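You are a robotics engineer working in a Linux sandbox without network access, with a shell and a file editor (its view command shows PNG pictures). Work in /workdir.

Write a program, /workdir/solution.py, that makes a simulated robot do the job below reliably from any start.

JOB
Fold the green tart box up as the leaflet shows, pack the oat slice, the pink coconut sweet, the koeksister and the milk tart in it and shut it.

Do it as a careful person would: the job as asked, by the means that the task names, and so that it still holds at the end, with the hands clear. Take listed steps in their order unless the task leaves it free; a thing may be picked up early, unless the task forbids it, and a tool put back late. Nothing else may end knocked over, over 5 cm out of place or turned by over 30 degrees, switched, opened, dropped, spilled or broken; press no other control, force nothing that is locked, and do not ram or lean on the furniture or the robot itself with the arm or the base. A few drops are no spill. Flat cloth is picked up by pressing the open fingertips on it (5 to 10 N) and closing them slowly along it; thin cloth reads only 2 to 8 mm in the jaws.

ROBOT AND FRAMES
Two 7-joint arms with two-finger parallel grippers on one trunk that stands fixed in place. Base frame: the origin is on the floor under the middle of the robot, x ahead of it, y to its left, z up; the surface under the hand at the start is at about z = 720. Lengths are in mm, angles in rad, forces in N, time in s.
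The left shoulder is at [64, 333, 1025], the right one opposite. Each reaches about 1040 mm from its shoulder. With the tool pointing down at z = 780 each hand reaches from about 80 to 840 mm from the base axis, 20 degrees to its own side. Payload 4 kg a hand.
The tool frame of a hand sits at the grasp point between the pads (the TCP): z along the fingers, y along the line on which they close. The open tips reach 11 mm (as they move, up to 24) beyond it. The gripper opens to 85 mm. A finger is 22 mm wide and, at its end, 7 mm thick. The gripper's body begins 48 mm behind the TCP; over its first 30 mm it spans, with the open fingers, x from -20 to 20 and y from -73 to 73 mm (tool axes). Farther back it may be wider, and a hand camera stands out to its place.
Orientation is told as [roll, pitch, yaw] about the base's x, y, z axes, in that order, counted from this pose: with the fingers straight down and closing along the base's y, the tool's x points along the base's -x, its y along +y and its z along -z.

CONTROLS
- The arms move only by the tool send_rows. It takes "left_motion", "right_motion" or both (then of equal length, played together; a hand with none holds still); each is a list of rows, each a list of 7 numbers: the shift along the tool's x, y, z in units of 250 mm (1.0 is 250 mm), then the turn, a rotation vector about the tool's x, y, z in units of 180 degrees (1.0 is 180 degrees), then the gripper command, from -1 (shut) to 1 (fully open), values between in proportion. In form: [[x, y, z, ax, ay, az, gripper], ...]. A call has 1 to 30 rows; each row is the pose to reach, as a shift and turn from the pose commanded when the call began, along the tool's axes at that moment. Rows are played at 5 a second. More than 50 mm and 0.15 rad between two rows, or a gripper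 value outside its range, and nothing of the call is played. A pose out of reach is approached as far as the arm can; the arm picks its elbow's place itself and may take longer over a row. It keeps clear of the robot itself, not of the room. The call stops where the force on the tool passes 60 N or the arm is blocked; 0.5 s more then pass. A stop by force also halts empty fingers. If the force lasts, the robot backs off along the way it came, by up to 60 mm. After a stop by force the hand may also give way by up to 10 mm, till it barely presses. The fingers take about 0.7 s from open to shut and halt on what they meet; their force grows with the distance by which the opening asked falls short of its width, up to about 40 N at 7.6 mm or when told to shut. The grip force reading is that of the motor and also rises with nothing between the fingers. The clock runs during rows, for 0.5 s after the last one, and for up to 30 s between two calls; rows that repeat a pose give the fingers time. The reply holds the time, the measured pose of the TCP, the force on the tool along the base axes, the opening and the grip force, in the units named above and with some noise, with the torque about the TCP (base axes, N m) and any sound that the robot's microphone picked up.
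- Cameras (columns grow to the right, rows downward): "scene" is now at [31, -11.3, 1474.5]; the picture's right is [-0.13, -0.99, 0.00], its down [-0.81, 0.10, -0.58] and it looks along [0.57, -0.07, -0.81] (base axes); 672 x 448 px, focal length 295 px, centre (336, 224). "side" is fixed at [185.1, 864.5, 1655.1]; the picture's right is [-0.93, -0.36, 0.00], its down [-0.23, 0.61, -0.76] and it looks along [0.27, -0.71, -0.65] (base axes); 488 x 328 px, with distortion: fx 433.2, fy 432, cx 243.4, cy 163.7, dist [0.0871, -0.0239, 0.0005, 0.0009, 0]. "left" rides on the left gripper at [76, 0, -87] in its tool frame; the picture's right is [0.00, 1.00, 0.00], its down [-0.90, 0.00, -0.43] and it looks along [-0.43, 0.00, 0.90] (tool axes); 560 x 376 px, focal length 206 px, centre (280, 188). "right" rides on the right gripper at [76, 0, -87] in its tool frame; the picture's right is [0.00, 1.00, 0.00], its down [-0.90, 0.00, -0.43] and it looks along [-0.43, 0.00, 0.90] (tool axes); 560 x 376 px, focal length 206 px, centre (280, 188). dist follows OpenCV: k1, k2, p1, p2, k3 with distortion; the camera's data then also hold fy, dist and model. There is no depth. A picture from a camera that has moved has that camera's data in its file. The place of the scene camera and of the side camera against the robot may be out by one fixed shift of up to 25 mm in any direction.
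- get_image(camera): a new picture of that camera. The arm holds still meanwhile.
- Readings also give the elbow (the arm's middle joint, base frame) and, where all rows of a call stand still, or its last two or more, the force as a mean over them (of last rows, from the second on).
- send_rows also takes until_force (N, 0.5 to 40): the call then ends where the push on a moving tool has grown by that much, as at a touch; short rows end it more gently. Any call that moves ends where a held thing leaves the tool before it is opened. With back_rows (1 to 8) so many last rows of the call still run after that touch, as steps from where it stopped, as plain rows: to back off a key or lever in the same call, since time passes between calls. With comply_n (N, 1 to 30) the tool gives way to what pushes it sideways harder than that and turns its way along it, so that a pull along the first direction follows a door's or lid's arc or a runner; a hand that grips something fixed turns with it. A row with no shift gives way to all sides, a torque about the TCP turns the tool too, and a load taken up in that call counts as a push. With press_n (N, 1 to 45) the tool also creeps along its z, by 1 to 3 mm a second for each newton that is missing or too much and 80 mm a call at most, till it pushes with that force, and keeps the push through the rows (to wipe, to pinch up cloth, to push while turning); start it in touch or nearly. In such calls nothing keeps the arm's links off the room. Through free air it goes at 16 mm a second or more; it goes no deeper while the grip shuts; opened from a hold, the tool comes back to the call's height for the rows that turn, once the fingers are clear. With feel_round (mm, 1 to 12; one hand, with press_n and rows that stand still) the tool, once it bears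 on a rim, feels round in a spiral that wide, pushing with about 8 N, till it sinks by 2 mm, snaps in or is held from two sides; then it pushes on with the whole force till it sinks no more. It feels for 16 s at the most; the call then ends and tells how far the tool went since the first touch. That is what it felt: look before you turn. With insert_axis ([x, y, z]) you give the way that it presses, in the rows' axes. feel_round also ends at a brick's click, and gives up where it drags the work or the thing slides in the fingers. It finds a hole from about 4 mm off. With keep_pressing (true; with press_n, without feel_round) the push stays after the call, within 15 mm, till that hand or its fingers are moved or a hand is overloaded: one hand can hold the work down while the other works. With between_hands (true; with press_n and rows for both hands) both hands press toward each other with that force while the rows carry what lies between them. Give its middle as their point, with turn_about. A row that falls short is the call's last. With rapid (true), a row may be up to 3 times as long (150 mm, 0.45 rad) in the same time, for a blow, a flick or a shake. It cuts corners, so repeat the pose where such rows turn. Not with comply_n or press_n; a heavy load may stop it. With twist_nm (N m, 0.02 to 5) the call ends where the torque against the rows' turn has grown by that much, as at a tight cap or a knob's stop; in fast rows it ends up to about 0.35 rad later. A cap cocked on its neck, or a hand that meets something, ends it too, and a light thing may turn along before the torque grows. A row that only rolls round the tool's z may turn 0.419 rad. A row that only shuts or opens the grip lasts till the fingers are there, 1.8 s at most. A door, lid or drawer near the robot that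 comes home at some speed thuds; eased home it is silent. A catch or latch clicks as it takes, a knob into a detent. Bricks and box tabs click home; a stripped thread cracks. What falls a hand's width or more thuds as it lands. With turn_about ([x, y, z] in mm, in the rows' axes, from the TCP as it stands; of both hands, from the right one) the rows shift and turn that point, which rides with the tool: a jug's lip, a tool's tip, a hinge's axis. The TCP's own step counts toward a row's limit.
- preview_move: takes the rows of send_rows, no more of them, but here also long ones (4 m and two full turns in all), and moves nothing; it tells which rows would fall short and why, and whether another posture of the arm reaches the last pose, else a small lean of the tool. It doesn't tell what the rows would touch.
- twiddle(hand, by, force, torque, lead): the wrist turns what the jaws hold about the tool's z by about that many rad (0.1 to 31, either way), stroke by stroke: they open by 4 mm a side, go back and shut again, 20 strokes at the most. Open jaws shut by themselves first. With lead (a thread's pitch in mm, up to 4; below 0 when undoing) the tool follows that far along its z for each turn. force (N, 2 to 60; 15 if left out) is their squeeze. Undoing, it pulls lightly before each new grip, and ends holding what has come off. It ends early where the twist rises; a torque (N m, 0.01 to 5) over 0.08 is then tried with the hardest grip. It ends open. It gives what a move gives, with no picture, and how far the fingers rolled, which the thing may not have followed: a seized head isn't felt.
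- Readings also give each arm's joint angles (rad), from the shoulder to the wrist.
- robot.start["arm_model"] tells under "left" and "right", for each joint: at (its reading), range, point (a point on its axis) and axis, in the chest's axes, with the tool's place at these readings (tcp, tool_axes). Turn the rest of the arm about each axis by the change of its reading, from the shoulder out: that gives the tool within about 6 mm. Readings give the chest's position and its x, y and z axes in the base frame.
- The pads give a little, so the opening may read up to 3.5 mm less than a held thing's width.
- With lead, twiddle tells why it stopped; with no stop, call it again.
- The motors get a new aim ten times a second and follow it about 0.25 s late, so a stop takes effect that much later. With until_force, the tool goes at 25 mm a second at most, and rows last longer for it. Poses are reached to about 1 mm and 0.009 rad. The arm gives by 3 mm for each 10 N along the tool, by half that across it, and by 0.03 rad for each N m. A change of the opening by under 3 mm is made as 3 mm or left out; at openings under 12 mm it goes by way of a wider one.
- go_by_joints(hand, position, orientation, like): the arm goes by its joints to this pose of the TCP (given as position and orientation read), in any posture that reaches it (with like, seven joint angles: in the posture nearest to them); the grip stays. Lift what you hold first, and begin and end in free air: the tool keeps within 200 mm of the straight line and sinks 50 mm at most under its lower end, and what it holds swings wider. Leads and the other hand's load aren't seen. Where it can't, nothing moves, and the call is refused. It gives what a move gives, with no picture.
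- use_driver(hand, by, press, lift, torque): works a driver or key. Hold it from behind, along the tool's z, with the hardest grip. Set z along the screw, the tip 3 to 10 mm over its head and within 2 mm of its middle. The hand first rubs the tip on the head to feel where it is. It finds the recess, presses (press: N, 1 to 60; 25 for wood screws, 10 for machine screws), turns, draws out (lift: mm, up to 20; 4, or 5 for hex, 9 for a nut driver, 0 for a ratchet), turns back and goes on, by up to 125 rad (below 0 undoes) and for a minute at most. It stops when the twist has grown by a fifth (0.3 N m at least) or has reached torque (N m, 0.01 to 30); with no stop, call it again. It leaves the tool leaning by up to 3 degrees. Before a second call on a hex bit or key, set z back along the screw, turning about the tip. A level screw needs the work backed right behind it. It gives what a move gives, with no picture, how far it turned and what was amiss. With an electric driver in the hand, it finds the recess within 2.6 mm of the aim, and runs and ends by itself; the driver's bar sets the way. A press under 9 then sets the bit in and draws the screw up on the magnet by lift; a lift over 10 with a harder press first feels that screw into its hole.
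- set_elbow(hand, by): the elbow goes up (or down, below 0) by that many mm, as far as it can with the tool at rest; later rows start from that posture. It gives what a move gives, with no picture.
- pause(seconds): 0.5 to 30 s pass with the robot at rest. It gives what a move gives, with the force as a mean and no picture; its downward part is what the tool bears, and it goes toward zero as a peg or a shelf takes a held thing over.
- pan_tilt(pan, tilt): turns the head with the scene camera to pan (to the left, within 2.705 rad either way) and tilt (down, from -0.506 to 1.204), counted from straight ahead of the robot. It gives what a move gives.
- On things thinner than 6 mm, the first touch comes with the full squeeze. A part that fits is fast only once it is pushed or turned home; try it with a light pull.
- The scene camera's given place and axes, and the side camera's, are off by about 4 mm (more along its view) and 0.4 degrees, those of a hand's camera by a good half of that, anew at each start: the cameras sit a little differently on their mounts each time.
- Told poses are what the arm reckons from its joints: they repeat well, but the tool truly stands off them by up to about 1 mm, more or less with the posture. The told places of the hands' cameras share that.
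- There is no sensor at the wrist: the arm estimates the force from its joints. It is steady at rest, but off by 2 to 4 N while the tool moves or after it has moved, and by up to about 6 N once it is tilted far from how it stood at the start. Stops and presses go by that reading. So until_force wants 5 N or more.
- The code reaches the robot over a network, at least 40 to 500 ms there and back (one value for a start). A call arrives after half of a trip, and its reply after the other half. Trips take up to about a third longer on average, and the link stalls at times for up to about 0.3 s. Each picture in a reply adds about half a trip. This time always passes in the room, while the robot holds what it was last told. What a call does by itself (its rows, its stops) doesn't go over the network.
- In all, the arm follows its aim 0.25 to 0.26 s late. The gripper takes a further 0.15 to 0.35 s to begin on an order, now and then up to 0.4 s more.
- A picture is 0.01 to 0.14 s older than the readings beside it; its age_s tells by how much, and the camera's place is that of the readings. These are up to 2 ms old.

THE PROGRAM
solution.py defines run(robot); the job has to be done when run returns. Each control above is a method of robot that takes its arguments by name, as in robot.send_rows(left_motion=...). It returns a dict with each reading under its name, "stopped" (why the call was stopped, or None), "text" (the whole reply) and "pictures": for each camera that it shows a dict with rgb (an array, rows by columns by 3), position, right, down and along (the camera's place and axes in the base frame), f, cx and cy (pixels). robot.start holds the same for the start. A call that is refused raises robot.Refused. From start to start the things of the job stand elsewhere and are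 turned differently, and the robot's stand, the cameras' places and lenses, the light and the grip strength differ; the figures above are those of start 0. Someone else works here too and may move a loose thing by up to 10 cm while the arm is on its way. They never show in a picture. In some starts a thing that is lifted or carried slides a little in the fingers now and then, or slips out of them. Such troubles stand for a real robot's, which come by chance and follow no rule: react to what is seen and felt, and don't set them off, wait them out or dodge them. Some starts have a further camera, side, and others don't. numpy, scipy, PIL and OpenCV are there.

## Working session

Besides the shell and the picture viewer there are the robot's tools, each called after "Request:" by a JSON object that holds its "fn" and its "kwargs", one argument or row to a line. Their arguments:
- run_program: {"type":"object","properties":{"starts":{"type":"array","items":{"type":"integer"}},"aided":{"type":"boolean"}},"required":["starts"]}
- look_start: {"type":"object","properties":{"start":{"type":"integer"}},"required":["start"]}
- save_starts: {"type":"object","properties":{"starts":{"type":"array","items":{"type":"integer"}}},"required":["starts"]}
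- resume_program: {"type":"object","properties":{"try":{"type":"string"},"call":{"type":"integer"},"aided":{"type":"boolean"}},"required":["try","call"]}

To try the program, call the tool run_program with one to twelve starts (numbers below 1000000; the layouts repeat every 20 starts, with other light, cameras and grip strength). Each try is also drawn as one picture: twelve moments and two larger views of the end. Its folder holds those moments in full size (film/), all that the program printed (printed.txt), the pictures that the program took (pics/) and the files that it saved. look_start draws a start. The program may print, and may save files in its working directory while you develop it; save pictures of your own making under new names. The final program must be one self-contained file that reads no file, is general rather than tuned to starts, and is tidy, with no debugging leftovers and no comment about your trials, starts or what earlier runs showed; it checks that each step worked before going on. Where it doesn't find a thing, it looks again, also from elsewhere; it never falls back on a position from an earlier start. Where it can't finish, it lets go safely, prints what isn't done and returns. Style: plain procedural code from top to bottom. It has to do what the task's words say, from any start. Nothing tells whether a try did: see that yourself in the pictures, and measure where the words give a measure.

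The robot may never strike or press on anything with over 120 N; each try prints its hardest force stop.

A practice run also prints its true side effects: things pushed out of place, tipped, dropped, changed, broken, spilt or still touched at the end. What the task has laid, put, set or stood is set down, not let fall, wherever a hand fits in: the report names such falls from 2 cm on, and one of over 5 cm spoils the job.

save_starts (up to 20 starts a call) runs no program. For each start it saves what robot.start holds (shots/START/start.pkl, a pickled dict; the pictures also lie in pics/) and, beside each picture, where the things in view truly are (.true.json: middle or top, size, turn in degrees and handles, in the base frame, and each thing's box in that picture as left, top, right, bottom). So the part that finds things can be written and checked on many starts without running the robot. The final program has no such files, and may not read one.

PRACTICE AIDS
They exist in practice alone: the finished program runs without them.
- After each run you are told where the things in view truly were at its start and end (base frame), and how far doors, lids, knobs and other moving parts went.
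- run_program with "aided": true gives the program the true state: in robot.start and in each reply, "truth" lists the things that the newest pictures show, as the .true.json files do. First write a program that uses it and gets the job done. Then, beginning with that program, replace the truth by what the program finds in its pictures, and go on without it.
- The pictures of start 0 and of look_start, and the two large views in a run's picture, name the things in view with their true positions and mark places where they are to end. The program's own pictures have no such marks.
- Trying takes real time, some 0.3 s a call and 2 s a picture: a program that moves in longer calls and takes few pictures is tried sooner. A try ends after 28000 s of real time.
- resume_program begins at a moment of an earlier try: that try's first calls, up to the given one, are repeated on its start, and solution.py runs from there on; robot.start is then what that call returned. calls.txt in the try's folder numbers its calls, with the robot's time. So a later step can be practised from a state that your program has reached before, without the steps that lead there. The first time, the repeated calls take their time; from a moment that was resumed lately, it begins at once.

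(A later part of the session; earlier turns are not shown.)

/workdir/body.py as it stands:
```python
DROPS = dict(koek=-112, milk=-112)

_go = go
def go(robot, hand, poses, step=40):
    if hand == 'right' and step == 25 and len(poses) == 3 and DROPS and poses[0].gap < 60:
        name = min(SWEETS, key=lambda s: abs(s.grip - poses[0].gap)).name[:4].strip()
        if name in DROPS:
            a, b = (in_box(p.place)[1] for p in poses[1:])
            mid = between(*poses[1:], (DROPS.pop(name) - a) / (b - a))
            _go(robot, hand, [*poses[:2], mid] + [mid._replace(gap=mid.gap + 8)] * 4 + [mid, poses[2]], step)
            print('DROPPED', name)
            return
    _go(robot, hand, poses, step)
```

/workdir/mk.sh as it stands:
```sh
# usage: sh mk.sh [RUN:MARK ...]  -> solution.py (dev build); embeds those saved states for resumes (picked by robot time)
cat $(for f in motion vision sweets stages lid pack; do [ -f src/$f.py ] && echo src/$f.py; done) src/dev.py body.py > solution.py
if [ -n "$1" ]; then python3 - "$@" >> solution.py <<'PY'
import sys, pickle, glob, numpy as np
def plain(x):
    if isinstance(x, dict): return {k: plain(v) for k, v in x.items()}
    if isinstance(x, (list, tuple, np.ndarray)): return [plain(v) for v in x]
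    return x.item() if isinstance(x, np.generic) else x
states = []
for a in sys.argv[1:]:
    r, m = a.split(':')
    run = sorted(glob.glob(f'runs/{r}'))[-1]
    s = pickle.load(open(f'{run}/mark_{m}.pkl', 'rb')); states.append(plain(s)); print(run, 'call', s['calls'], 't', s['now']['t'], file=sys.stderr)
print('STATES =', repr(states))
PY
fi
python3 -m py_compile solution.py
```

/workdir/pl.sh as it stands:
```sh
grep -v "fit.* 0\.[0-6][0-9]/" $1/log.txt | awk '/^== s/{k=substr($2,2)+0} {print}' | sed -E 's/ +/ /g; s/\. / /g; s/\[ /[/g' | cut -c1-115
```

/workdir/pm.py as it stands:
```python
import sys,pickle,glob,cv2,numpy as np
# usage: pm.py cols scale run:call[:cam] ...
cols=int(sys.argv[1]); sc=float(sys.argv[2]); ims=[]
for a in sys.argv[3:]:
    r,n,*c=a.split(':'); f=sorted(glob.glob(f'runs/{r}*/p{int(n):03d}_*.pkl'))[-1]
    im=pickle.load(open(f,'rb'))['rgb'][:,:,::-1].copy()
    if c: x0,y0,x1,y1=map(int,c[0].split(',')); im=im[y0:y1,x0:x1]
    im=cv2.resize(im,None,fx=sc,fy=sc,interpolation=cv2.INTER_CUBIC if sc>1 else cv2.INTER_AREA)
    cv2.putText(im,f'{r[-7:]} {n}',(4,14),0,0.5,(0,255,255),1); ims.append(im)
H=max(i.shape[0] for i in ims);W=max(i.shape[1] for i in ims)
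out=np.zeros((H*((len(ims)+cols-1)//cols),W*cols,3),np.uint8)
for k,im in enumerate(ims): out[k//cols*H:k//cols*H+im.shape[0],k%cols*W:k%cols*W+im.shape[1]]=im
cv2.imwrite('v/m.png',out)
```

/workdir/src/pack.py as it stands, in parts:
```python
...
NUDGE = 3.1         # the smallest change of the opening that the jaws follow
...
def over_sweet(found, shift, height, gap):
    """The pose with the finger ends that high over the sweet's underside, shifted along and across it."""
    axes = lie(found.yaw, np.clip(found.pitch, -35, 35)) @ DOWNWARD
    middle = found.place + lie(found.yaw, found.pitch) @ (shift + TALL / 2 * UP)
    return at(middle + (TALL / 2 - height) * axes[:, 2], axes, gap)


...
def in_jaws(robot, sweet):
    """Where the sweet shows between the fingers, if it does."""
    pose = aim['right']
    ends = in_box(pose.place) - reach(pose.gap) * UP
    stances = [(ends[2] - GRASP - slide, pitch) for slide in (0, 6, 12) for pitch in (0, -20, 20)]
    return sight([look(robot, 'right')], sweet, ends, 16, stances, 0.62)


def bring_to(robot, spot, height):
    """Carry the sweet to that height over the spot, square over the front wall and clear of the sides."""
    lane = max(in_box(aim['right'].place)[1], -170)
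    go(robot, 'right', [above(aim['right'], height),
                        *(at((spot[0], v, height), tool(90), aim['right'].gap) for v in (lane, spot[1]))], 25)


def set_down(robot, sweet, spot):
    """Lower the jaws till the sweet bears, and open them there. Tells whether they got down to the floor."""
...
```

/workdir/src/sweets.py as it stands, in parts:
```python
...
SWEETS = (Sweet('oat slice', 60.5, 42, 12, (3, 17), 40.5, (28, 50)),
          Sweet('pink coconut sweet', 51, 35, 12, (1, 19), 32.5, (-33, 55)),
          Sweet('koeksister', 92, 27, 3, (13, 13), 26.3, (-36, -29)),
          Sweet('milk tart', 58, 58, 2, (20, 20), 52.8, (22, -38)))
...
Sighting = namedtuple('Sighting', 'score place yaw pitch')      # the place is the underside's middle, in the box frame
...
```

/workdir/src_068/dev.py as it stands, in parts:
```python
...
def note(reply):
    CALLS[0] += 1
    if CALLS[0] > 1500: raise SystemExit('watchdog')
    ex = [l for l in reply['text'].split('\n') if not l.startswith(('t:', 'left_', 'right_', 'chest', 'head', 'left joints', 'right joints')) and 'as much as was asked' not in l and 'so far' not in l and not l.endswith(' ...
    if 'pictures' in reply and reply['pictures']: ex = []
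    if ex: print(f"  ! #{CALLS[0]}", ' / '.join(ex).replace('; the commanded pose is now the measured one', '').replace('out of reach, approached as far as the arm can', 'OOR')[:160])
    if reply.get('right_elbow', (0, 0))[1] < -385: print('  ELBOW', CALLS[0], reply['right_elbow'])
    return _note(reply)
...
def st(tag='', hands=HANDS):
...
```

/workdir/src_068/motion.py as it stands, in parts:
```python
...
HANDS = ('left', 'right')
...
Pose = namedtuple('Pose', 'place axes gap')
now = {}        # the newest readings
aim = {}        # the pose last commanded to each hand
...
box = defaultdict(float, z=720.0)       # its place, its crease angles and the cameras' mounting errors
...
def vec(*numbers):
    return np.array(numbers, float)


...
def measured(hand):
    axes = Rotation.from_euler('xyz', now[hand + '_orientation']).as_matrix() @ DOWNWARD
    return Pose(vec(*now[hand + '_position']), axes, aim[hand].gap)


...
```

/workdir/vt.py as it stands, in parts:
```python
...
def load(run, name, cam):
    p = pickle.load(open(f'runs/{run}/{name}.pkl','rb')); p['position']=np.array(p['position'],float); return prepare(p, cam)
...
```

Request:
{"fn": "resume_program", "kwargs": {
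  "try": "068_start15",
  "call": 266,
  "aided": true
}}

```text
start 15: the program ran to its end; ended at 1118 s after 202 calls; force stops 0; side effects: koeksister broken; milk tart was let fall 5 cm into its place; picture: runs/073_start15/film.png
truly, at the start (base frame, mm): green tart box middle [600.0, -29.0, 721.0], turned 0.0 degrees; oat slice middle [562.0, -351.0, 739.0], turned -89.0 degrees; green tart box inside top [600.0, -27.0, 723.0], turned 0.0 degrees; pink coconut sweet middle [496.0, -358.0, 740.0], turned -77.0 degrees; koeksister middle [625.0, -344.0, 740.0], turned -80.0 degrees; milk tart middle [695.0, -337.0, 740.0], turned -84.0 degrees; green tart box left side middle [483.0, -29.0, 721.0], turned to 0.0 degrees (shut 90.0, open 0.0); cake board middle [598.0, -347.0, 725.0], turned -84.0 degrees; green tart box left back ear middle [483.0, 93.0, 721.0], turned to 0.0 degrees (shut 90.0, open 0.0); green tart box left front ear middle [483.0, -151.0, 721.0], turned to -0.0 degrees (shut 90.0, open 0.0); green tart box inner wall middle [600.0, -208.0, 721.0], turned to 0.0 degrees (shut 90.0, open 0.0); green tart box left lid wing middle [493.0, 214.0, 721.0], turned to 0.0 degrees (shut 90.0, open 0.0); green tart box wall top middle [600.0, -180.0, 721.0], turned to -0.0 degrees (shut 90.0, open 0.0); green tart box back wall middle [600.0, 93.0, 721.0], turned to -0.0 degrees (shut 90.0, open 0.0); green tart box front wall middle [600.0, -151.0, 721.0], turned to -0.0 degrees (shut 90.0, open 0.0); green tart box lid middle [600.0, 210.0, 721.0], turned to 0.0 degrees (shut 90.0, open 0.0)
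truly, at the end (base frame, mm): green tart box middle [600.0, -27.0, 721.0], turned 0.0 degrees; oat slice middle [626.0, 22.0, 732.0], turned -90.0 degrees; green tart box inside top [600.0, -26.0, 723.0], turned 0.0 degrees; pink coconut sweet middle [565.0, 27.0, 733.0], turned -90.0 degrees; koeksister middle [563.0, -63.0, 733.0], turned -89.0 degrees; milk tart middle [609.0, -140.0, 746.0], turned -25.0 degrees; green tart box lid flap middle [600.0, 200.0, 924.0], turned to 65.8 degrees (shut 90.0, open 0.0); green tart box wall top middle [600.0, -121.0, 773.0], turned to 86.4 degrees (shut 90.0, open 0.0); green tart box front wall middle [600.0, -124.0, 747.0], turned to 89.5 degrees (shut 90.0, open 0.0); green tart box inner wall middle [600.0, -117.0, 748.0], turned to 92.8 degrees (shut 90.0, open 0.0); green tart box lid middle [600.0, 159.0, 831.0], turned to 14.4 degrees (shut 90.0, open 0.0); cake board middle [598.0, -347.0, 725.0], turned -84.0 degrees; green tart box left lid wing middle [513.0, 144.0, 845.0], turned to 90.3 degrees (shut 90.0, open 0.0); green tart box right lid wing middle [686.0, 145.0, 845.0], turned to 91.1 degrees (shut 90.0, open 0.0); green tart box left side middle [509.0, -28.0, 747.0], turned to 90.1 degrees (shut 90.0, open 0.0); green tart box right side middle [692.0, -27.0, 747.0], turned to 89.2 degrees (shut 90.0, open 0.0)
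truly, parts that move: green tart box left side turns from 90 (shut) to 0 (open) degrees: 0 at the start, 0 to 90.1 on the way, 90.1 at the end; green tart box left back ear turns from 90 (shut) to 0 (open) degrees: 0 at the start, 0 to 87.3 on the way, 87.2 at the end; green tart box left front ear turns from 90 (shut) to 0 (open) degrees: -0 at the start, -0 to -0 on the way, -0 at the end; green tart box inner wall turns from 90 (shut) to 0 (open) degrees: 0 at the start, 0 to 92.8 on the way, 92.8 at the end; green tart box left lid wing turns from 90 (shut) to 0 (open) degrees: 0 at the start, 0 to 90.3 on the way, 90.3 at the end; green tart box wall top turns from 90 (shut) to 0 (open) degrees: -0 at the start, -0 to 86.5 on the way, 86.4 at the end; green tart box back wall turns from 90 (shut) to 0 (open) degrees: -0 at the start, -0 to 41.4 on the way, 41.3 at the end; green tart box front wall turns from 90 (shut) to 0 (open) degrees: -0 at the start, -0 to 89.5 on the way, 89.5 at the end
Setback: there is no room for the fingers beside the milk tart.
Setback: there is no room for the fingers beside the milk tart.
Setback: there is no room for the fingers beside the milk tart.
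Not done: pack the milk tart; shut the lid.
```

```bash
cd /workdir; sh pl.sh runs/073_start15 | sed -E 's/ B600,-2[78],0//' | grep -v ELBOW | awk '/== s9/{p=1} p' | cut -c1-100 | head -50; grep -c ELBOW runs/073_start15/log.txt; ls runs/073_start15 | grep right | tr '\n' ' ' | sed 's/_right.pkl//g'
```

```text
== s9 #318 t797
#325 seen n306 598.7,-26.2,0.4 (600,-28,0) bw 42(nan) l 13(14)
#329 fit koek 0.99/0.55 [24.2 -316.2 10 ] y100 p0 true [23.9 -318 10 ] t0
#329 fit oat 0.72/0.88 [102.5 -304.5 0 ] y116 p0 true [27.7 47 3 ] t0
#329 fit milk 0.97/0.72 [95 -309.5 10 ] y90 p0 true [93.9 -311.5 10 ] t0
#329 grasp 100 [0 0 0.] 5.0
#333 fit koek 1.00/0.53 [23.5 -317 10 ] y99 p0 true [23.9 -318 10 ] t0
#335 down 0.0 | r 24,-318,11 F1,-0,2 w44.8
 ! #336 stopped in row 24 (right hand): the held thing left the tool
#337 grip | r 24,-317,11 F1,-1,0 w26.7
DROPPED koek
#348 fit koek 0.87/0.38 [-37 -106 38.7] y90 p-60 true [-36.6 -118.5 30 ] t59
#352 fit koek 1.00/0.49 [-37.5 -105 29.7] y90 p-54 true [-36.6 -118.5 30 ] t59
#352 grasp 90 [-6 0 0.] 3.8
#356 fit koek 0.99/0.50 [-37 -104.5 35.7] y88 p-60 true [-36.6 -118.5 30 ] t59
#358 down 0.0 | r -37,-111,24 F-0,-3,0 w44.8
 ! #359 stopped in row 24 (right hand): the held thing left the tool
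#360 grip | r -38,-112,24 F1,-3,1 w25.7
#363 fit koek 1.00/0.55 [-36.5 -31 70 ] y90 p-20 true [-36 -37.5 73 ] t17
#365 set 0.0 | r -36,-35,4 F0,-1,2 w25.7
#368 fit koek 0.95/0.41 [-36.8 -36.8 3 ] y90 p0 true [-36 -36.5 3 ] t0
== s10 #368 t924
#375 seen n294 598.7,-25.8,0.4 (600,-28,0) bw 42(nan) l 14(14)
#379 fit milk 0.97/0.73 [94.8 -309.2 10 ] y90 p0 true [94.1 -311.8 10 ] t0
#379 fit oat 0.73/0.97 [96.5 -308 10 ] y120 p0 true [27.6 47.7 3 ] t0
#379 grasp 90 [0 0 0.] 5.0
#383 fit milk 1.00/0.74 [93.5 -309.5 10 ] y90 p0 true [94.1 -311.8 10 ] t0
#385 down 0.0 | r 94,-309,11 F1,-1,2 w71.6
#386 grip | r 93,-309,11 F1,0,0 w53.7
DROPPED milk
#397 fit milk 0.79/0.64 [-20 -42 19.] y2 p-66 true [9.5 -114.2 16 ] t79
#397 fit oat 0.93/0.49 [27.8 48.8 3 ] y90 p0 true [27.6 47.7 3 ] t0
#397 fit koek 0.95/0.39 [-36.2 -34.8 3 ] y91 p0 true [-36 -36.9 3 ] t0
#397 grasp 2 [0 0 0.] -9.1
#400 set 0.0 | r 22,-37,4 F0,-2,2 w53.2
Setback: there is no room for the fingers beside the milk tart.
#402 at trouble | r 22,-38,86 F1,-1,-0 w62.1
#421 seen n276 598.6,-25.9,0.4 (600,-27,0) bw 41(nan) l 15(14)
#429 fit milk 0.79/0.61 [-17.5 -42 19 ] y1 p-72 true [9.6 -114.2 16 ] t78
#429 fit oat 0.93/0.50 [27.8 48.2 3 ] y90 p0 true [27.7 47.7 3 ] t0
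#429 fit pink 0.93/0.12 [-33.8 54.8 3 ] y84 p0 true [-33.3 53.1 3 ] t0
#429 fit koek 0.97/0.38 [-35.8 -34.8 3 ] y91 p0 true [-35.9 -36.9 3 ] t0
#429 grasp 1 [5 0 0.] -7.7
Setback: there is no room for the fingers beside the milk tart.
#429 at trouble
#448 seen n278 598.7,-26.0,0.4 (600,-27,0) bw 42(nan) l 14(14)
#456 fit milk 0.79/0.61 [-17 -41 19.] y4 p-72 true [9.6 -114.1 16 ] t78
#456 fit oat 0.93/0.50 [27.8 48.8 3 ] y90 p0 true [27.7 47.8 3 ] t0
#456 fit pink 0.93/0.12 [-34.2 55.2 3 ] y96 p0 true [-33.3 53.3 3 ] t0
#456 fit koek 0.97/0.35 [-36.2 -33.8 3 ] y91 p0 true [-35.9 -36.7 3 ] t0
0
p273 p275 p277 p281 p287 p292 p299 p301 p303 p307 p313 p318 p325 p327 p329 p333 p340 p342 p344 p346 p348 p350 p352 p356 p363 p368 p375 p377 p379 p383 p389 p391 p393 p395 p397 p421 p423 p425 p427 p429 p448 p450 p452 p454 p456 
```

```bash
cd /workdir && python3 - <<'EOF'
import pickle
for c in (333,348,356,363,368,397):
    p=pickle.load(open(f'runs/073_start15/p{c}_right.pkl','rb'))
    print(c,[o for o in p['truth'] if 'koek' in o['name']])
EOF
python3 pm.py 3 1.6 073:333:130,90,430,330 073:356:130,90,430,330 073:363:130,90,430,330 073:368:130,90,430,330 073:391:130,120,430,360 073:395:130,30,430,270; sed -n 334,338p runs/073_start15/calls.txt; sed -n 357,368p runs/073_start15/calls.txt
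```

```text
333 [{'name': 'koeksister', 'centre': [625.0, -344.0, 740.0], 'size': [86.0, 29.0, 20.0], 'yaw': -80.0, 'tilt': 0, 'foot_top_z': [730.0, 750.0]}]
348 [{'name': 'koeksister', 'centre': [563.0, -145.0, 760.0], 'size': [86.0, 29.0, 20.0], 'yaw': -91.0, 'tilt': 59, 'foot_top_z': [718.0, 802.0]}]
356 [{'name': 'koeksister', 'centre': [563.0, -145.0, 760.0], 'size': [86.0, 29.0, 20.0], 'yaw': -91.0, 'tilt': 59, 'foot_top_z': [718.0, 802.0]}]
363 [{'name': 'koeksister', 'centre': [563.0, -64.0, 803.0], 'size': [86.0, 29.0, 20.0], 'yaw': -89.0, 'tilt': 17, 'foot_top_z': [781.0, 825.0]}]
368 [{'name': 'koeksister', 'centre': [563.0, -63.0, 733.0], 'size': [86.0, 29.0, 20.0], 'yaw': -89.0, 'tilt': 0, 'foot_top_z': [723.0, 743.0]}]
397 [{'name': 'koeksister', 'centre': [563.0, -63.0, 733.0], 'size': [86.0, 29.0, 20.0], 'yaw': -89.0, 'tilt': 0, 'foot_top_z': [723.0, 743.0]}]
334 819.7 s send_rows
335 823.4 s send_rows
336 829.4 s send_rows
337 830.2 s send_rows
338 831.5 s send_rows
357 897.1 s send_rows
358 900.8 s send_rows
359 906.8 s send_rows
360 907.7 s send_rows
361 909.0 s send_rows
362 912.6 s send_rows
363 912.8 s get_image
364 914.8 s send_rows
365 919.4 s send_rows
366 921.7 s send_rows
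367 923.8 s send_rows
368 924.0 s get_image
```

View /workdir/v/m.png

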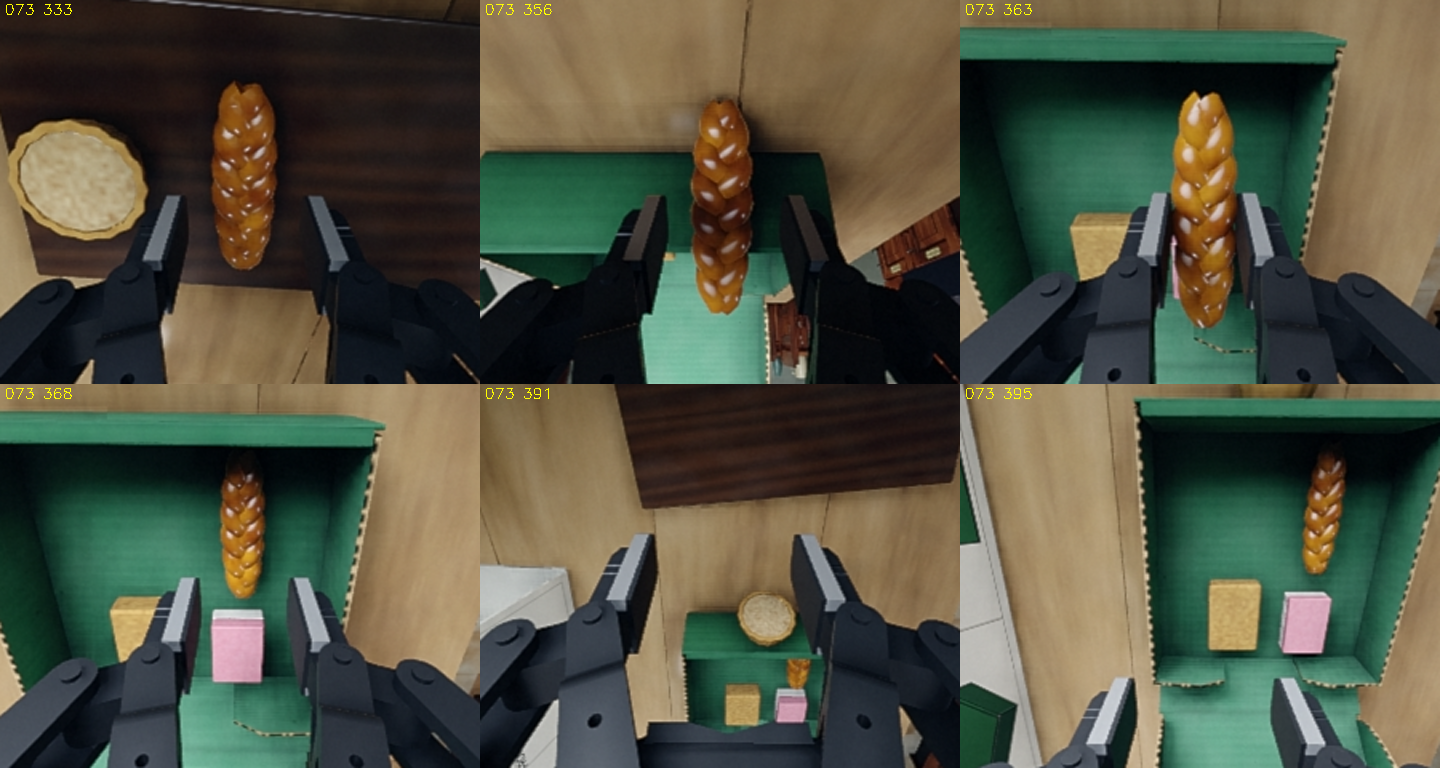

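```bash
cd /workdir && for r in runs/06[238]_* runs/07[013]_*; do echo -n "$(basename $r): "; awk '/== s9/{p=1} /== s11/{p=0} p' $r/log.txt | grep -E "grip|left the tool|== s10" | sed -E 's/.*row ([0-9]+).*left the tool/L\1/; s/.*grip.* (w[0-9.]+).*/\1/; s/== s10.*/|/' | tr '\n' ' '; echo; done; ls runs | grep -E "04[589]|050"; for r in runs/048* runs/049* runs/050*; do echo $r; grep -iE "koek" -A8 $r/printed.txt | head -24 | cut -c1-130; done
```

```text
062_start2: 
062_start3: 
062_start4: 
062_start7: 
063_start10: w26.2 | w54.0 
063_start2: w26.9 | w53.9 L18 
063_start3: 
063_start5: 
063_start8: w26.0 | w63.3 L1 L2 
063_start9: w26.5 | w53.4 
068_start11: w26.5 | w52.9 
068_start12: w26.4 | w51.3 
068_start13: w26.2 | w53.2 
068_start14: w26.0 | L24 w54.4 
068_start15: w27.3 | w54.3 L13 
068_start16: w26.5 | w53.4 
068_start18: w26.8 | L24 w54.4 
068_start19: w26.1 | w53.1 
068_start20: w24.4 | w54.5 
068_start3: w26.4 | L24 w54.0 
070_start15: 
071_start15: w26.7 | 
073_start15: L24 w26.7 L24 w25.7 | w53.7 
045_start17
048_start17
049_start0
049_start13
049_start18
049_start5
049_start6
049_start9
050_start6
runs/048_start17
koek 26: w26.4 f1.5 1.7 lift 14.0 tilt 0
koek 25: w24.4 f3.3 3.5 lift 14.0 tilt 0
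koek 24: w25.2 f2.8 2.7 lift 15.0 tilt 0
koek 23: w24.0 f3.9 3.9 lift 15.0 tilt 0
koek 22: w23.6 f5.8 5.2 lift 15.0 tilt 0
koek 21: w22.8 f5.5 5.9 lift 15.0 tilt 0
milk 54: w53.2 f0.7 0.9 lift 15.0 tilt 0
milk 53: w53.2 f1.3 0.9 lift 15.0 tilt 0
milk 52: w52.4 f1.3 0.7 lift 15.0 tilt 0
milk 51: w52.0 f1.2 1.2 lift 15.0 tilt 0
  ! [94] stopped in row 10 (right hand): the held thing left the tool; the commanded pose is now the measured one
milk 50: w50.8 f0.8 1.1 lift 15.0 tilt 0
  ! [103] stopped in row 2 (right hand): the held thing left the tool; the commanded pose is now the measured one
milk 49: w49.6 f12.5 0.5 lift 13.0 tilt 0
runs/049_start0
runs/049_start13
runs/049_start18
runs/049_start5
runs/049_start6
koek 0.0 0.1 25.5 [  54. -271.  -56.] 0
milk 1.5 1.2 53.7 [0. 1. 3.] 0
runs/049_start9
runs/050_start6
{'name': 'koeksister', 'centre': [620.0, -328.0, 740.0], 'size': [86.0, 29.0, 20.0], 'yaw': -87.0, 'tilt': 0, 'foot_top_z': [730.0
31 t105.8 w30.9 f0.2
26.5 t107.8 w27.3 f0.9
31 t109.9 w31.2 f0.1
  ! [112] stopped in row 5 (right hand): the held thing left the tool; the commanded pose is now the measured one
25.5 t113.4 w26.1 f0.0
lifted t115.0 w26.1 f0.0
{'name': 'koeksister', 'centre': [620.0, -329.0, 754.0], 'size': [86.0, 29.0, 20.0], 'yaw': -87.0, 'tilt': 1, 'foot_top_z': [744.0grep: runs/049_start0/printed.txt: No such file or directory
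```

```bash
cd /workdir && cp solution.py v/sol_073.py && cat > solution.py <<'EOF'
def run(robot):
    print(robot.start['right_position'], robot.start['right_gripper_width'])
EOF
```

```text
(no output)
```

Request:
{"fn": "resume_program", "kwargs": {
  "try": "073_start15",
  "call": 358,
  "aided": true
}}

```text
start 15: the program ran to its end; ended at 901 s after 0 calls; force stops 0; side effects: koeksister was let fall 2 cm into its place; picture: runs/074_start15/film.png
truly, at the start (base frame, mm): green tart box middle [600.0, -29.0, 721.0], turned 0.0 degrees; oat slice middle [562.0, -351.0, 739.0], turned -89.0 degrees; green tart box inside top [600.0, -27.0, 723.0], turned 0.0 degrees; pink coconut sweet middle [496.0, -358.0, 740.0], turned -77.0 degrees; koeksister middle [625.0, -344.0, 740.0], turned -80.0 degrees; milk tart middle [695.0, -337.0, 740.0], turned -84.0 degrees; green tart box left side middle [483.0, -29.0, 721.0], turned to 0.0 degrees (shut 90.0, open 0.0); cake board middle [598.0, -347.0, 725.0], turned -84.0 degrees; green tart box left back ear middle [483.0, 93.0, 721.0], turned to 0.0 degrees (shut 90.0, open 0.0); green tart box left front ear middle [483.0, -151.0, 721.0], turned to -0.0 degrees (shut 90.0, open 0.0); green tart box inner wall middle [600.0, -208.0, 721.0], turned to 0.0 degrees (shut 90.0, open 0.0); green tart box left lid wing middle [493.0, 214.0, 721.0], turned to 0.0 degrees (shut 90.0, open 0.0); green tart box wall top middle [600.0, -180.0, 721.0], turned to -0.0 degrees (shut 90.0, open 0.0); green tart box back wall middle [600.0, 93.0, 721.0], turned to -0.0 degrees (shut 90.0, open 0.0); green tart box front wall middle [600.0, -151.0, 721.0], turned to -0.0 degrees (shut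 90.0, open 0.0); green tart box lid middle [600.0, 210.0, 721.0], turned to 0.0 degrees (shut 90.0, open 0.0)
truly, at the end (base frame, mm): green tart box middle [600.0, -28.0, 721.0], turned 0.0 degrees; oat slice middle [626.0, 22.0, 732.0], turned -89.0 degrees; green tart box inside top [600.0, -26.0, 723.0], turned 0.0 degrees; pink coconut sweet middle [565.0, 27.0, 733.0], turned -90.0 degrees; koeksister middle [563.0, -145.0, 760.0], turned -91.0 degrees; milk tart middle [695.0, -337.0, 740.0], turned -84.0 degrees; green tart box front wall middle [600.0, -124.0, 747.0], turned to 89.4 degrees (shut 90.0, open 0.0); green tart box wall top middle [600.0, -121.0, 773.0], turned to 86.4 degrees (shut 90.0, open 0.0); green tart box inner wall middle [600.0, -117.0, 748.0], turned to 92.7 degrees (shut 90.0, open 0.0); green tart box lid flap middle [600.0, 199.0, 925.0], turned to 65.8 degrees (shut 90.0, open 0.0); green tart box left side middle [509.0, -28.0, 747.0], turned to 90.1 degrees (shut 90.0, open 0.0); green tart box right side middle [692.0, -27.0, 747.0], turned to 89.2 degrees (shut 90.0, open 0.0); cake board middle [598.0, -347.0, 725.0], turned -84.0 degrees; green tart box lid middle [600.0, 159.0, 831.0], turned to 14.5 degrees (shut 90.0, open 0.0); green tart box left back ear middle [537.0, 67.0, 747.0], turned to 87.3 degrees (shut 90.0, open 0.0); green tart box left lid wing middle [513.0, 144.0, 845.0], turned to 90.3 degrees (shut 90.0, open 0.0)
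truly, parts that move: green tart box left side turns from 90 (shut) to 0 (open) degrees: 0 at the start, 0 to 90.1 on the way, 90.1 at the end; green tart box left back ear turns from 90 (shut) to 0 (open) degrees: 0 at the start, 0 to 87.3 on the way, 87.3 at the end; green tart box left front ear turns from 90 (shut) to 0 (open) degrees: -0 at the start, -0 to -0 on the way, -0 at the end; green tart box inner wall turns from 90 (shut) to 0 (open) degrees: 0 at the start, 0 to 92.7 on the way, 92.7 at the end; green tart box left lid wing turns from 90 (shut) to 0 (open) degrees: 0 at the start, 0 to 90.3 on the way, 90.3 at the end; green tart box wall top turns from 90 (shut) to 0 (open) degrees: -0 at the start, -0 to 86.5 on the way, 86.4 at the end; green tart box back wall turns from 90 (shut) to 0 (open) degrees: -0 at the start, -0 to 41.4 on the way, 41.4 at the end; green tart box front wall turns from 90 (shut) to 0 (open) degrees: -0 at the start, -0 to 89.5 on the way, 89.4 at the end
[562.2, -150.1, 761.5] 44.8
```

```bash
cd /workdir; cat > solution.py <<'EOF'
def run(robot):
    def rows(gaps):
        r = robot.send_rows(right_motion=[[0, 0, 0, 0, 0, 0, g / 42.5 - 1] for g in gaps])
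        print(gaps[-1], r['stopped'], r['right_gripper_width'], r['right_finger_force'], r['right_contact_force'], r['t'])
    grip = 25.6
    rows([grip + k * 3.1 for k in (5, 4, 3, 2, 1) for _ in range(4)])
    rows([grip] * 4)
    rows([grip] * 1)
EOF
```

```text
(no output)
```

Request:
{"fn": "resume_program", "kwargs": {
  "try": "073_start15",
  "call": 358,
  "aided": true
}}

```text
start 15: the program ran to its end; ended at 908 s after 3 calls; force stops 0; side effects: koeksister is still touched; koeksister was let fall 2 cm into its place; picture: runs/075_start15/film.png
truly, at the start (base frame, mm): green tart box middle [600.0, -29.0, 721.0], turned 0.0 degrees; oat slice middle [562.0, -351.0, 739.0], turned -89.0 degrees; green tart box inside top [600.0, -27.0, 723.0], turned 0.0 degrees; pink coconut sweet middle [496.0, -358.0, 740.0], turned -77.0 degrees; koeksister middle [625.0, -344.0, 740.0], turned -80.0 degrees; milk tart middle [695.0, -337.0, 740.0], turned -84.0 degrees; green tart box left side middle [483.0, -29.0, 721.0], turned to 0.0 degrees (shut 90.0, open 0.0); cake board middle [598.0, -347.0, 725.0], turned -84.0 degrees; green tart box left back ear middle [483.0, 93.0, 721.0], turned to 0.0 degrees (shut 90.0, open 0.0); green tart box left front ear middle [483.0, -151.0, 721.0], turned to -0.0 degrees (shut 90.0, open 0.0); green tart box inner wall middle [600.0, -208.0, 721.0], turned to 0.0 degrees (shut 90.0, open 0.0); green tart box left lid wing middle [493.0, 214.0, 721.0], turned to 0.0 degrees (shut 90.0, open 0.0); green tart box wall top middle [600.0, -180.0, 721.0], turned to -0.0 degrees (shut 90.0, open 0.0); green tart box back wall middle [600.0, 93.0, 721.0], turned to -0.0 degrees (shut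 90.0, open 0.0); green tart box front wall middle [600.0, -151.0, 721.0], turned to -0.0 degrees (shut 90.0, open 0.0); green tart box lid middle [600.0, 210.0, 721.0], turned to 0.0 degrees (shut 90.0, open 0.0)
truly, at the end (base frame, mm): green tart box middle [600.0, -28.0, 721.0], turned 0.0 degrees; oat slice middle [626.0, 22.0, 732.0], turned -89.0 degrees; green tart box inside top [600.0, -26.0, 723.0], turned 0.0 degrees; pink coconut sweet middle [565.0, 27.0, 733.0], turned -90.0 degrees; koeksister middle [562.0, -145.0, 760.0], turned -90.0 degrees; milk tart middle [695.0, -337.0, 740.0], turned -84.0 degrees; green tart box front wall middle [600.0, -124.0, 747.0], turned to 89.5 degrees (shut 90.0, open 0.0); green tart box wall top middle [600.0, -121.0, 773.0], turned to 86.4 degrees (shut 90.0, open 0.0); green tart box inner wall middle [600.0, -117.0, 748.0], turned to 92.7 degrees (shut 90.0, open 0.0); green tart box lid flap middle [600.0, 199.0, 925.0], turned to 65.8 degrees (shut 90.0, open 0.0); green tart box left side middle [509.0, -28.0, 747.0], turned to 90.1 degrees (shut 90.0, open 0.0); green tart box right side middle [692.0, -27.0, 747.0], turned to 89.2 degrees (shut 90.0, open 0.0); cake board middle [598.0, -347.0, 725.0], turned -84.0 degrees; green tart box lid middle [600.0, 159.0, 831.0], turned to 14.5 degrees (shut 90.0, open 0.0); green tart box left back ear middle [537.0, 67.0, 747.0], turned to 87.3 degrees (shut 90.0, open 0.0); green tart box left lid wing middle [513.0, 144.0, 845.0], turned to 90.3 degrees (shut 90.0, open 0.0)
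truly, parts that move: green tart box left side turns from 90 (shut) to 0 (open) degrees: 0 at the start, 0 to 90.1 on the way, 90.1 at the end; green tart box left back ear turns from 90 (shut) to 0 (open) degrees: 0 at the start, 0 to 87.3 on the way, 87.3 at the end; green tart box left front ear turns from 90 (shut) to 0 (open) degrees: -0 at the start, -0 to -0 on the way, -0 at the end; green tart box inner wall turns from 90 (shut) to 0 (open) degrees: 0 at the start, 0 to 92.7 on the way, 92.7 at the end; green tart box left lid wing turns from 90 (shut) to 0 (open) degrees: 0 at the start, 0 to 90.3 on the way, 90.3 at the end; green tart box wall top turns from 90 (shut) to 0 (open) degrees: -0 at the start, -0 to 86.4 on the way, 86.4 at the end; green tart box back wall turns from 90 (shut) to 0 (open) degrees: -0 at the start, -0 to -0 on the way, -0 at the end; green tart box front wall turns from 90 (shut) to 0 (open) degrees: -0 at the start, -0 to 89.5 on the way, 89.5 at the end
28.700000000000003 None 28.9 0.2 [0.5, -3.6, -0.3] 905.5
25.6 None 24.3 1.9 [0.4, -3.7, 0.0] 907.0
25.6 None 24.3 1.5 [0.4, -3.8, 0.0] 907.9
```

```bash
cd /workdir && python3 - <<'EOF'
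import pickle
b = pickle.load(open('runs/073_start15/p356_right.pkl','rb'))['box']
open('body.py','w').write(f'''
def run(robot):
    box.update({ {k: float(v) for k, v in b.items()}!r})
    note(robot.start)
    for hand in HANDS:
        aim[hand] = Pose(None, None, 85 if hand == 'left' else 44.2)
        aim[hand] = measured(hand)
    sweet, grip = SWEETS[2], 25.6
    found, shift = Sighting(1, vec(-37.5, -105, 29.7), 90, -54), vec(-6, 0, 0)
    aim['right'] = over_sweet(found, shift, 1, 44.2)
    go(robot, 'right', [over_sweet(found, shift, 1, grip + k * NUDGE) for k in (5, 4, 3, 2, 1, 0) for _ in range(4)])
    st('grip')
    go(robot, 'right', [over_sweet(found, shift * U, 16, grip)], 5)
    spot = sweet.spot + vec(0, shift[0])
    bring_to(robot, spot, 80)
    print(in_jaws(robot, sweet))
    print(set_down(robot, sweet, spot))
''')
EOF
sh mk.sh
```

```text
(no output)
```

Request:
{"fn": "resume_program", "kwargs": {
  "try": "073_start15",
  "call": 358,
  "aided": true
}}

```text
start 15: the program ran to its end; ended at 925 s after 9 calls; force stops 0; side effects: koeksister broken; picture: runs/076_start15/film.png
truly, at the start (base frame, mm): green tart box middle [600.0, -29.0, 721.0], turned 0.0 degrees; oat slice middle [562.0, -351.0, 739.0], turned -89.0 degrees; green tart box inside top [600.0, -27.0, 723.0], turned 0.0 degrees; pink coconut sweet middle [496.0, -358.0, 740.0], turned -77.0 degrees; koeksister middle [625.0, -344.0, 740.0], turned -80.0 degrees; milk tart middle [695.0, -337.0, 740.0], turned -84.0 degrees; green tart box left side middle [483.0, -29.0, 721.0], turned to 0.0 degrees (shut 90.0, open 0.0); cake board middle [598.0, -347.0, 725.0], turned -84.0 degrees; green tart box left back ear middle [483.0,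 93.0, 721.0], turned to 0.0 degrees (shut 90.0, open 0.0); green tart box left front ear middle [483.0, -151.0, 721.0], turned to -0.0 degrees (shut 90.0, open 0.0); green tart box inner wall middle [600.0, -208.0, 721.0], turned to 0.0 degrees (shut 90.0, open 0.0); green tart box left lid wing middle [493.0, 214.0, 721.0], turned to 0.0 degrees (shut 90.0, open 0.0); green tart box wall top middle [600.0, -180.0, 721.0], turned to -0.0 degrees (shut 90.0, open 0.0); green tart box back wall middle [600.0, 93.0, 721.0], turned to -0.0 degrees (shut 90.0, open 0.0); green tart box front wall middle [600.0, -151.0, 721.0], turned to -0.0 degrees (shut 90.0, open 0.0); green tart box lid middle [600.0, 210.0, 721.0], turned to 0.0 degrees (shut 90.0, open 0.0)
truly, at the end (base frame, mm): green tart box middle [600.0, -28.0, 721.0], turned 0.0 degrees; oat slice middle [626.0, 22.0, 732.0], turned -89.0 degrees; green tart box inside top [600.0, -26.0, 723.0], turned 0.0 degrees; pink coconut sweet middle [565.0, 27.0, 733.0], turned -90.0 degrees; koeksister middle [563.0, -62.0, 733.0], turned -90.0 degrees; milk tart middle [695.0, -337.0, 740.0], turned -84.0 degrees; green tart box wall top middle [600.0, -121.0, 773.0], turned to 86.4 degrees (shut 90.0, open 0.0); green tart box left side middle [509.0, -28.0, 747.0], turned to 90.1 degrees (shut 90.0, open 0.0); green tart box inner wall middle [600.0, -117.0, 748.0], turned to 92.7 degrees (shut 90.0, open 0.0); green tart box front wall middle [600.0, -124.0, 747.0], turned to 89.5 degrees (shut 90.0, open 0.0); green tart box lid flap middle [600.0, 199.0, 925.0], turned to 65.8 degrees (shut 90.0, open 0.0); green tart box left back ear middle [537.0, 67.0, 747.0], turned to 87.3 degrees (shut 90.0, open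 0.0); green tart box right side middle [692.0, -27.0, 747.0], turned to 89.2 degrees (shut 90.0, open 0.0); green tart box back wall middle [600.0, 88.0, 738.0], turned to 41.4 degrees (shut 90.0, open 0.0); green tart box right back ear middle [663.0, 67.0, 747.0], turned to 86.7 degrees (shut 90.0, open 0.0); green tart box left lid wing middle [513.0, 144.0, 845.0], turned to 90.3 degrees (shut 90.0, open 0.0)
truly, parts that move: green tart box left side turns from 90 (shut) to 0 (open) degrees: 0 at the start, 0 to 90.1 on the way, 90.1 at the end; green tart box left back ear turns from 90 (shut) to 0 (open) degrees: 0 at the start, 0 to 87.3 on the way, 87.3 at the end; green tart box left front ear turns from 90 (shut) to 0 (open) degrees: -0 at the start, -0 to -0 on the way, -0 at the end; green tart box inner wall turns from 90 (shut) to 0 (open) degrees: 0 at the start, 0 to 92.7 on the way, 92.7 at the end; green tart box left lid wing turns from 90 (shut) to 0 (open) degrees: 0 at the start, 0 to 90.3 on the way, 90.3 at the end; green tart box wall top turns from 90 (shut) to 0 (open) degrees: -0 at the start, -0 to 86.4 on the way, 86.4 at the end; green tart box back wall turns from 90 (shut) to 0 (open) degrees: -0 at the start, -0 to 41.4 on the way, 41.4 at the end; green tart box front wall turns from 90 (shut) to 0 (open) degrees: -0 at the start, -0 to 89.5 on the way, 89.5 at the end
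  ! #2 stopped in row 24 (right hand): the held thing left the tool
#3 grip | r -37,-112,24 F-1,-3,-1 w25.7 fw=90 iw=93 l=14 lbe=87 lf=66 llw=90 ls=90 rs=89 wt=86 B600,-28,0
#6   fit koek 1.00/0.53 [-37. -31.  70.] y90 p-20 true [-37.  -37.5  74. ] t17
Sighting(score=np.float64(0.996463944219389), place=array([-37., -31.,  70.]), yaw=np.float64(90.0), pitch=-20)
#8 set 0.0 | r -36,-36,4 F1,-0,2 w25.7 bw=41 fw=90 iw=93 l=14 lbe=87 lf=66 ls=90 rbe=87 rs=89 wt=86 B600,-28,0
True
```

```bash
cd /workdir && cp body.py body_koek.py && python3 - <<'EOF'
s=open('body_koek.py').read()
open('body.py','w').write(s[:s.index("    go(robot, 'right', [over_sweet(found, shift * U")] + "    print(now['text'])\n")
EOF
sed -i "s/^    st('grip')/    st('grip', ())/" body.py; sh mk.sh
```

```text
(no output)
```

Request:
{"fn": "resume_program", "kwargs": {
  "try": "073_start15",
  "call": 358,
  "aided": true
}}

```text
start 15: the program ran to its end; ended at 908 s after 2 calls; force stops 0; side effects: koeksister broken; koeksister is still touched; koeksister was let fall 2 cm into its place; picture: runs/077_start15/film.png
truly, at the start (base frame, mm): green tart box middle [600.0, -29.0, 721.0], turned 0.0 degrees; oat slice middle [562.0, -351.0, 739.0], turned -89.0 degrees; green tart box inside top [600.0, -27.0, 723.0], turned 0.0 degrees; pink coconut sweet middle [496.0, -358.0, 740.0], turned -77.0 degrees; koeksister middle [625.0, -344.0, 740.0], turned -80.0 degrees; milk tart middle [695.0, -337.0, 740.0], turned -84.0 degrees; green tart box left side middle [483.0, -29.0, 721.0], turned to 0.0 degrees (shut 90.0, open 0.0); cake board middle [598.0, -347.0, 725.0], turned -84.0 degrees; green tart box left back ear middle [483.0, 93.0, 721.0], turned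 to 0.0 degrees (shut 90.0, open 0.0); green tart box left front ear middle [483.0, -151.0, 721.0], turned to -0.0 degrees (shut 90.0, open 0.0); green tart box inner wall middle [600.0, -208.0, 721.0], turned to 0.0 degrees (shut 90.0, open 0.0); green tart box left lid wing middle [493.0, 214.0, 721.0], turned to 0.0 degrees (shut 90.0, open 0.0); green tart box wall top middle [600.0, -180.0, 721.0], turned to -0.0 degrees (shut 90.0, open 0.0); green tart box back wall middle [600.0, 93.0, 721.0], turned to -0.0 degrees (shut 90.0, open 0.0); green tart box front wall middle [600.0, -151.0, 721.0], turned to -0.0 degrees (shut 90.0, open 0.0); green tart box lid middle [600.0, 210.0, 721.0], turned to 0.0 degrees (shut 90.0, open 0.0)
truly, at the end (base frame, mm): green tart box middle [600.0, -28.0, 721.0], turned 0.0 degrees; oat slice middle [626.0, 22.0, 732.0], turned -89.0 degrees; green tart box inside top [600.0, -26.0, 723.0], turned 0.0 degrees; pink coconut sweet middle [565.0, 27.0, 733.0], turned -90.0 degrees; koeksister middle [562.0, -145.0, 760.0], turned -90.0 degrees; milk tart middle [695.0, -337.0, 740.0], turned -84.0 degrees; green tart box front wall middle [600.0, -124.0, 747.0], turned to 89.5 degrees (shut 90.0, open 0.0); green tart box wall top middle [600.0, -121.0, 773.0], turned to 86.4 degrees (shut 90.0, open 0.0); green tart box inner wall middle [600.0, -117.0, 748.0], turned to 92.7 degrees (shut 90.0, open 0.0); green tart box lid flap middle [600.0, 199.0, 925.0], turned to 65.8 degrees (shut 90.0, open 0.0); green tart box left side middle [509.0, -28.0, 747.0], turned to 90.1 degrees (shut 90.0, open 0.0); green tart box right side middle [692.0, -27.0, 747.0], turned to 89.2 degrees (shut 90.0, open 0.0); cake board middle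 [598.0, -347.0, 725.0], turned -84.0 degrees; green tart box lid middle [600.0, 159.0, 831.0], turned to 14.4 degrees (shut 90.0, open 0.0); green tart box left back ear middle [537.0, 67.0, 747.0], turned to 87.3 degrees (shut 90.0, open 0.0); green tart box left lid wing middle [513.0, 144.0, 845.0], turned to 90.3 degrees (shut 90.0, open 0.0)
truly, parts that move: green tart box left side turns from 90 (shut) to 0 (open) degrees: 0 at the start, 0 to 90.1 on the way, 90.1 at the end; green tart box left back ear turns from 90 (shut) to 0 (open) degrees: 0 at the start, 0 to 87.3 on the way, 87.3 at the end; green tart box left front ear turns from 90 (shut) to 0 (open) degrees: -0 at the start, -0 to -0 on the way, -0 at the end; green tart box inner wall turns from 90 (shut) to 0 (open) degrees: 0 at the start, 0 to 92.7 on the way, 92.7 at the end; green tart box left lid wing turns from 90 (shut) to 0 (open) degrees: 0 at the start, 0 to 90.3 on the way, 90.3 at the end; green tart box wall top turns from 90 (shut) to 0 (open) degrees: -0 at the start, -0 to 86.4 on the way, 86.4 at the end; green tart box back wall turns from 90 (shut) to 0 (open) degrees: -0 at the start, -0 to -0 on the way, -0 at the end; green tart box front wall turns from 90 (shut) to 0 (open) degrees: -0 at the start, -0 to 89.5 on the way, 89.5 at the end
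  ! #2 stopped in row 24 (right hand): the held thing left the tool
#3 grip fw=90 iw=93 l=14 lbe=87 lf=66 llw=90 ls=90 rs=89 wt=86 B600,-28,0
t: 907.7
left_position: [596.8, 244.0, 1030.6]
left_orientation: [0.003, 0.0, -1.566]
left_contact_force: [2.0, -0.3, 2.1]
left_torque: [-0.1, 0.48, 0.03]
left_gripper_width: 85.3
left_finger_force: 0.2
left_joint angles: [0.227, 0.578, 0.136, 1.112, -0.073, 1.452, -1.682]
left_elbow: [286.2, 283.0, 1377.0]
right_position: [562.3, -151.7, 763.1]
right_orientation: [0.004, -0.609, 1.578]
right_contact_force: [-0.9, -3.4, -1.1]
right_torque: [0.34, 0.03, -0.3]
right_gripper_width: 25.7
right_finger_force: 0.3
right_joint angles: [-0.073, 0.923, -0.119, 1.648, -0.796, 0.757, -0.92]
right_elbow: [394.0, -359.9, 1279.1]
left joints allow a turn about the tool's z of: [5.236, -1.571]
right joints allow a turn about the tool's z of: [2.443, -5.411]
chest position: [0.0, -0.0, 1024.8]
chest axes: [[1.0, 0.0, 0.0], [0.0, 1.0, 0.0], [0.0, 0.0, 1.0]]
head pan, tilt: [-0.002, 0.951]
```

```bash
cd /workdir && cat > solution.py <<'EOF'
def run(robot):
    def rows(gaps, dz=0):
        r = robot.send_rows(right_motion=[[0, 0, dz * (k + 1) / len(gaps) / 250, 0, 0, 0, g / 42.5 - 1] for k, g in enumerate(gaps)])
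        return f"{'L' + r['text'].split('row ')[1][:2] if r['stopped'] else ''} w{r['right_gripper_width']} f{r['right_finger_force']}"
    for grip in (25.6, 26.3):
        steps = [grip + k * 3.1 for k in (5, 4, 3, 2, 1, 0) for _ in range(4)]
        for style in 'abcd':
            out = []
            for _ in range(3):
                if style == 'a': s = rows(steps, -2.3); back = 2.3
                if style == 'b': s = rows(steps); back = 0
                if style == 'c': rows(steps[:20]); s = rows(steps[20:]); back = 0
                if style == 'd': rows(steps[:20]); s = rows(steps[20:21]); back = 0
                r = robot.pause(seconds=1)
                out.append(s + f">w{r['right_gripper_width']} f{r['right_finger_force']}")
                rows([grip + 18.6] * 5, back)
            print(grip, style, ' | '.join(out))
EOF
```

```text
(no output)
```

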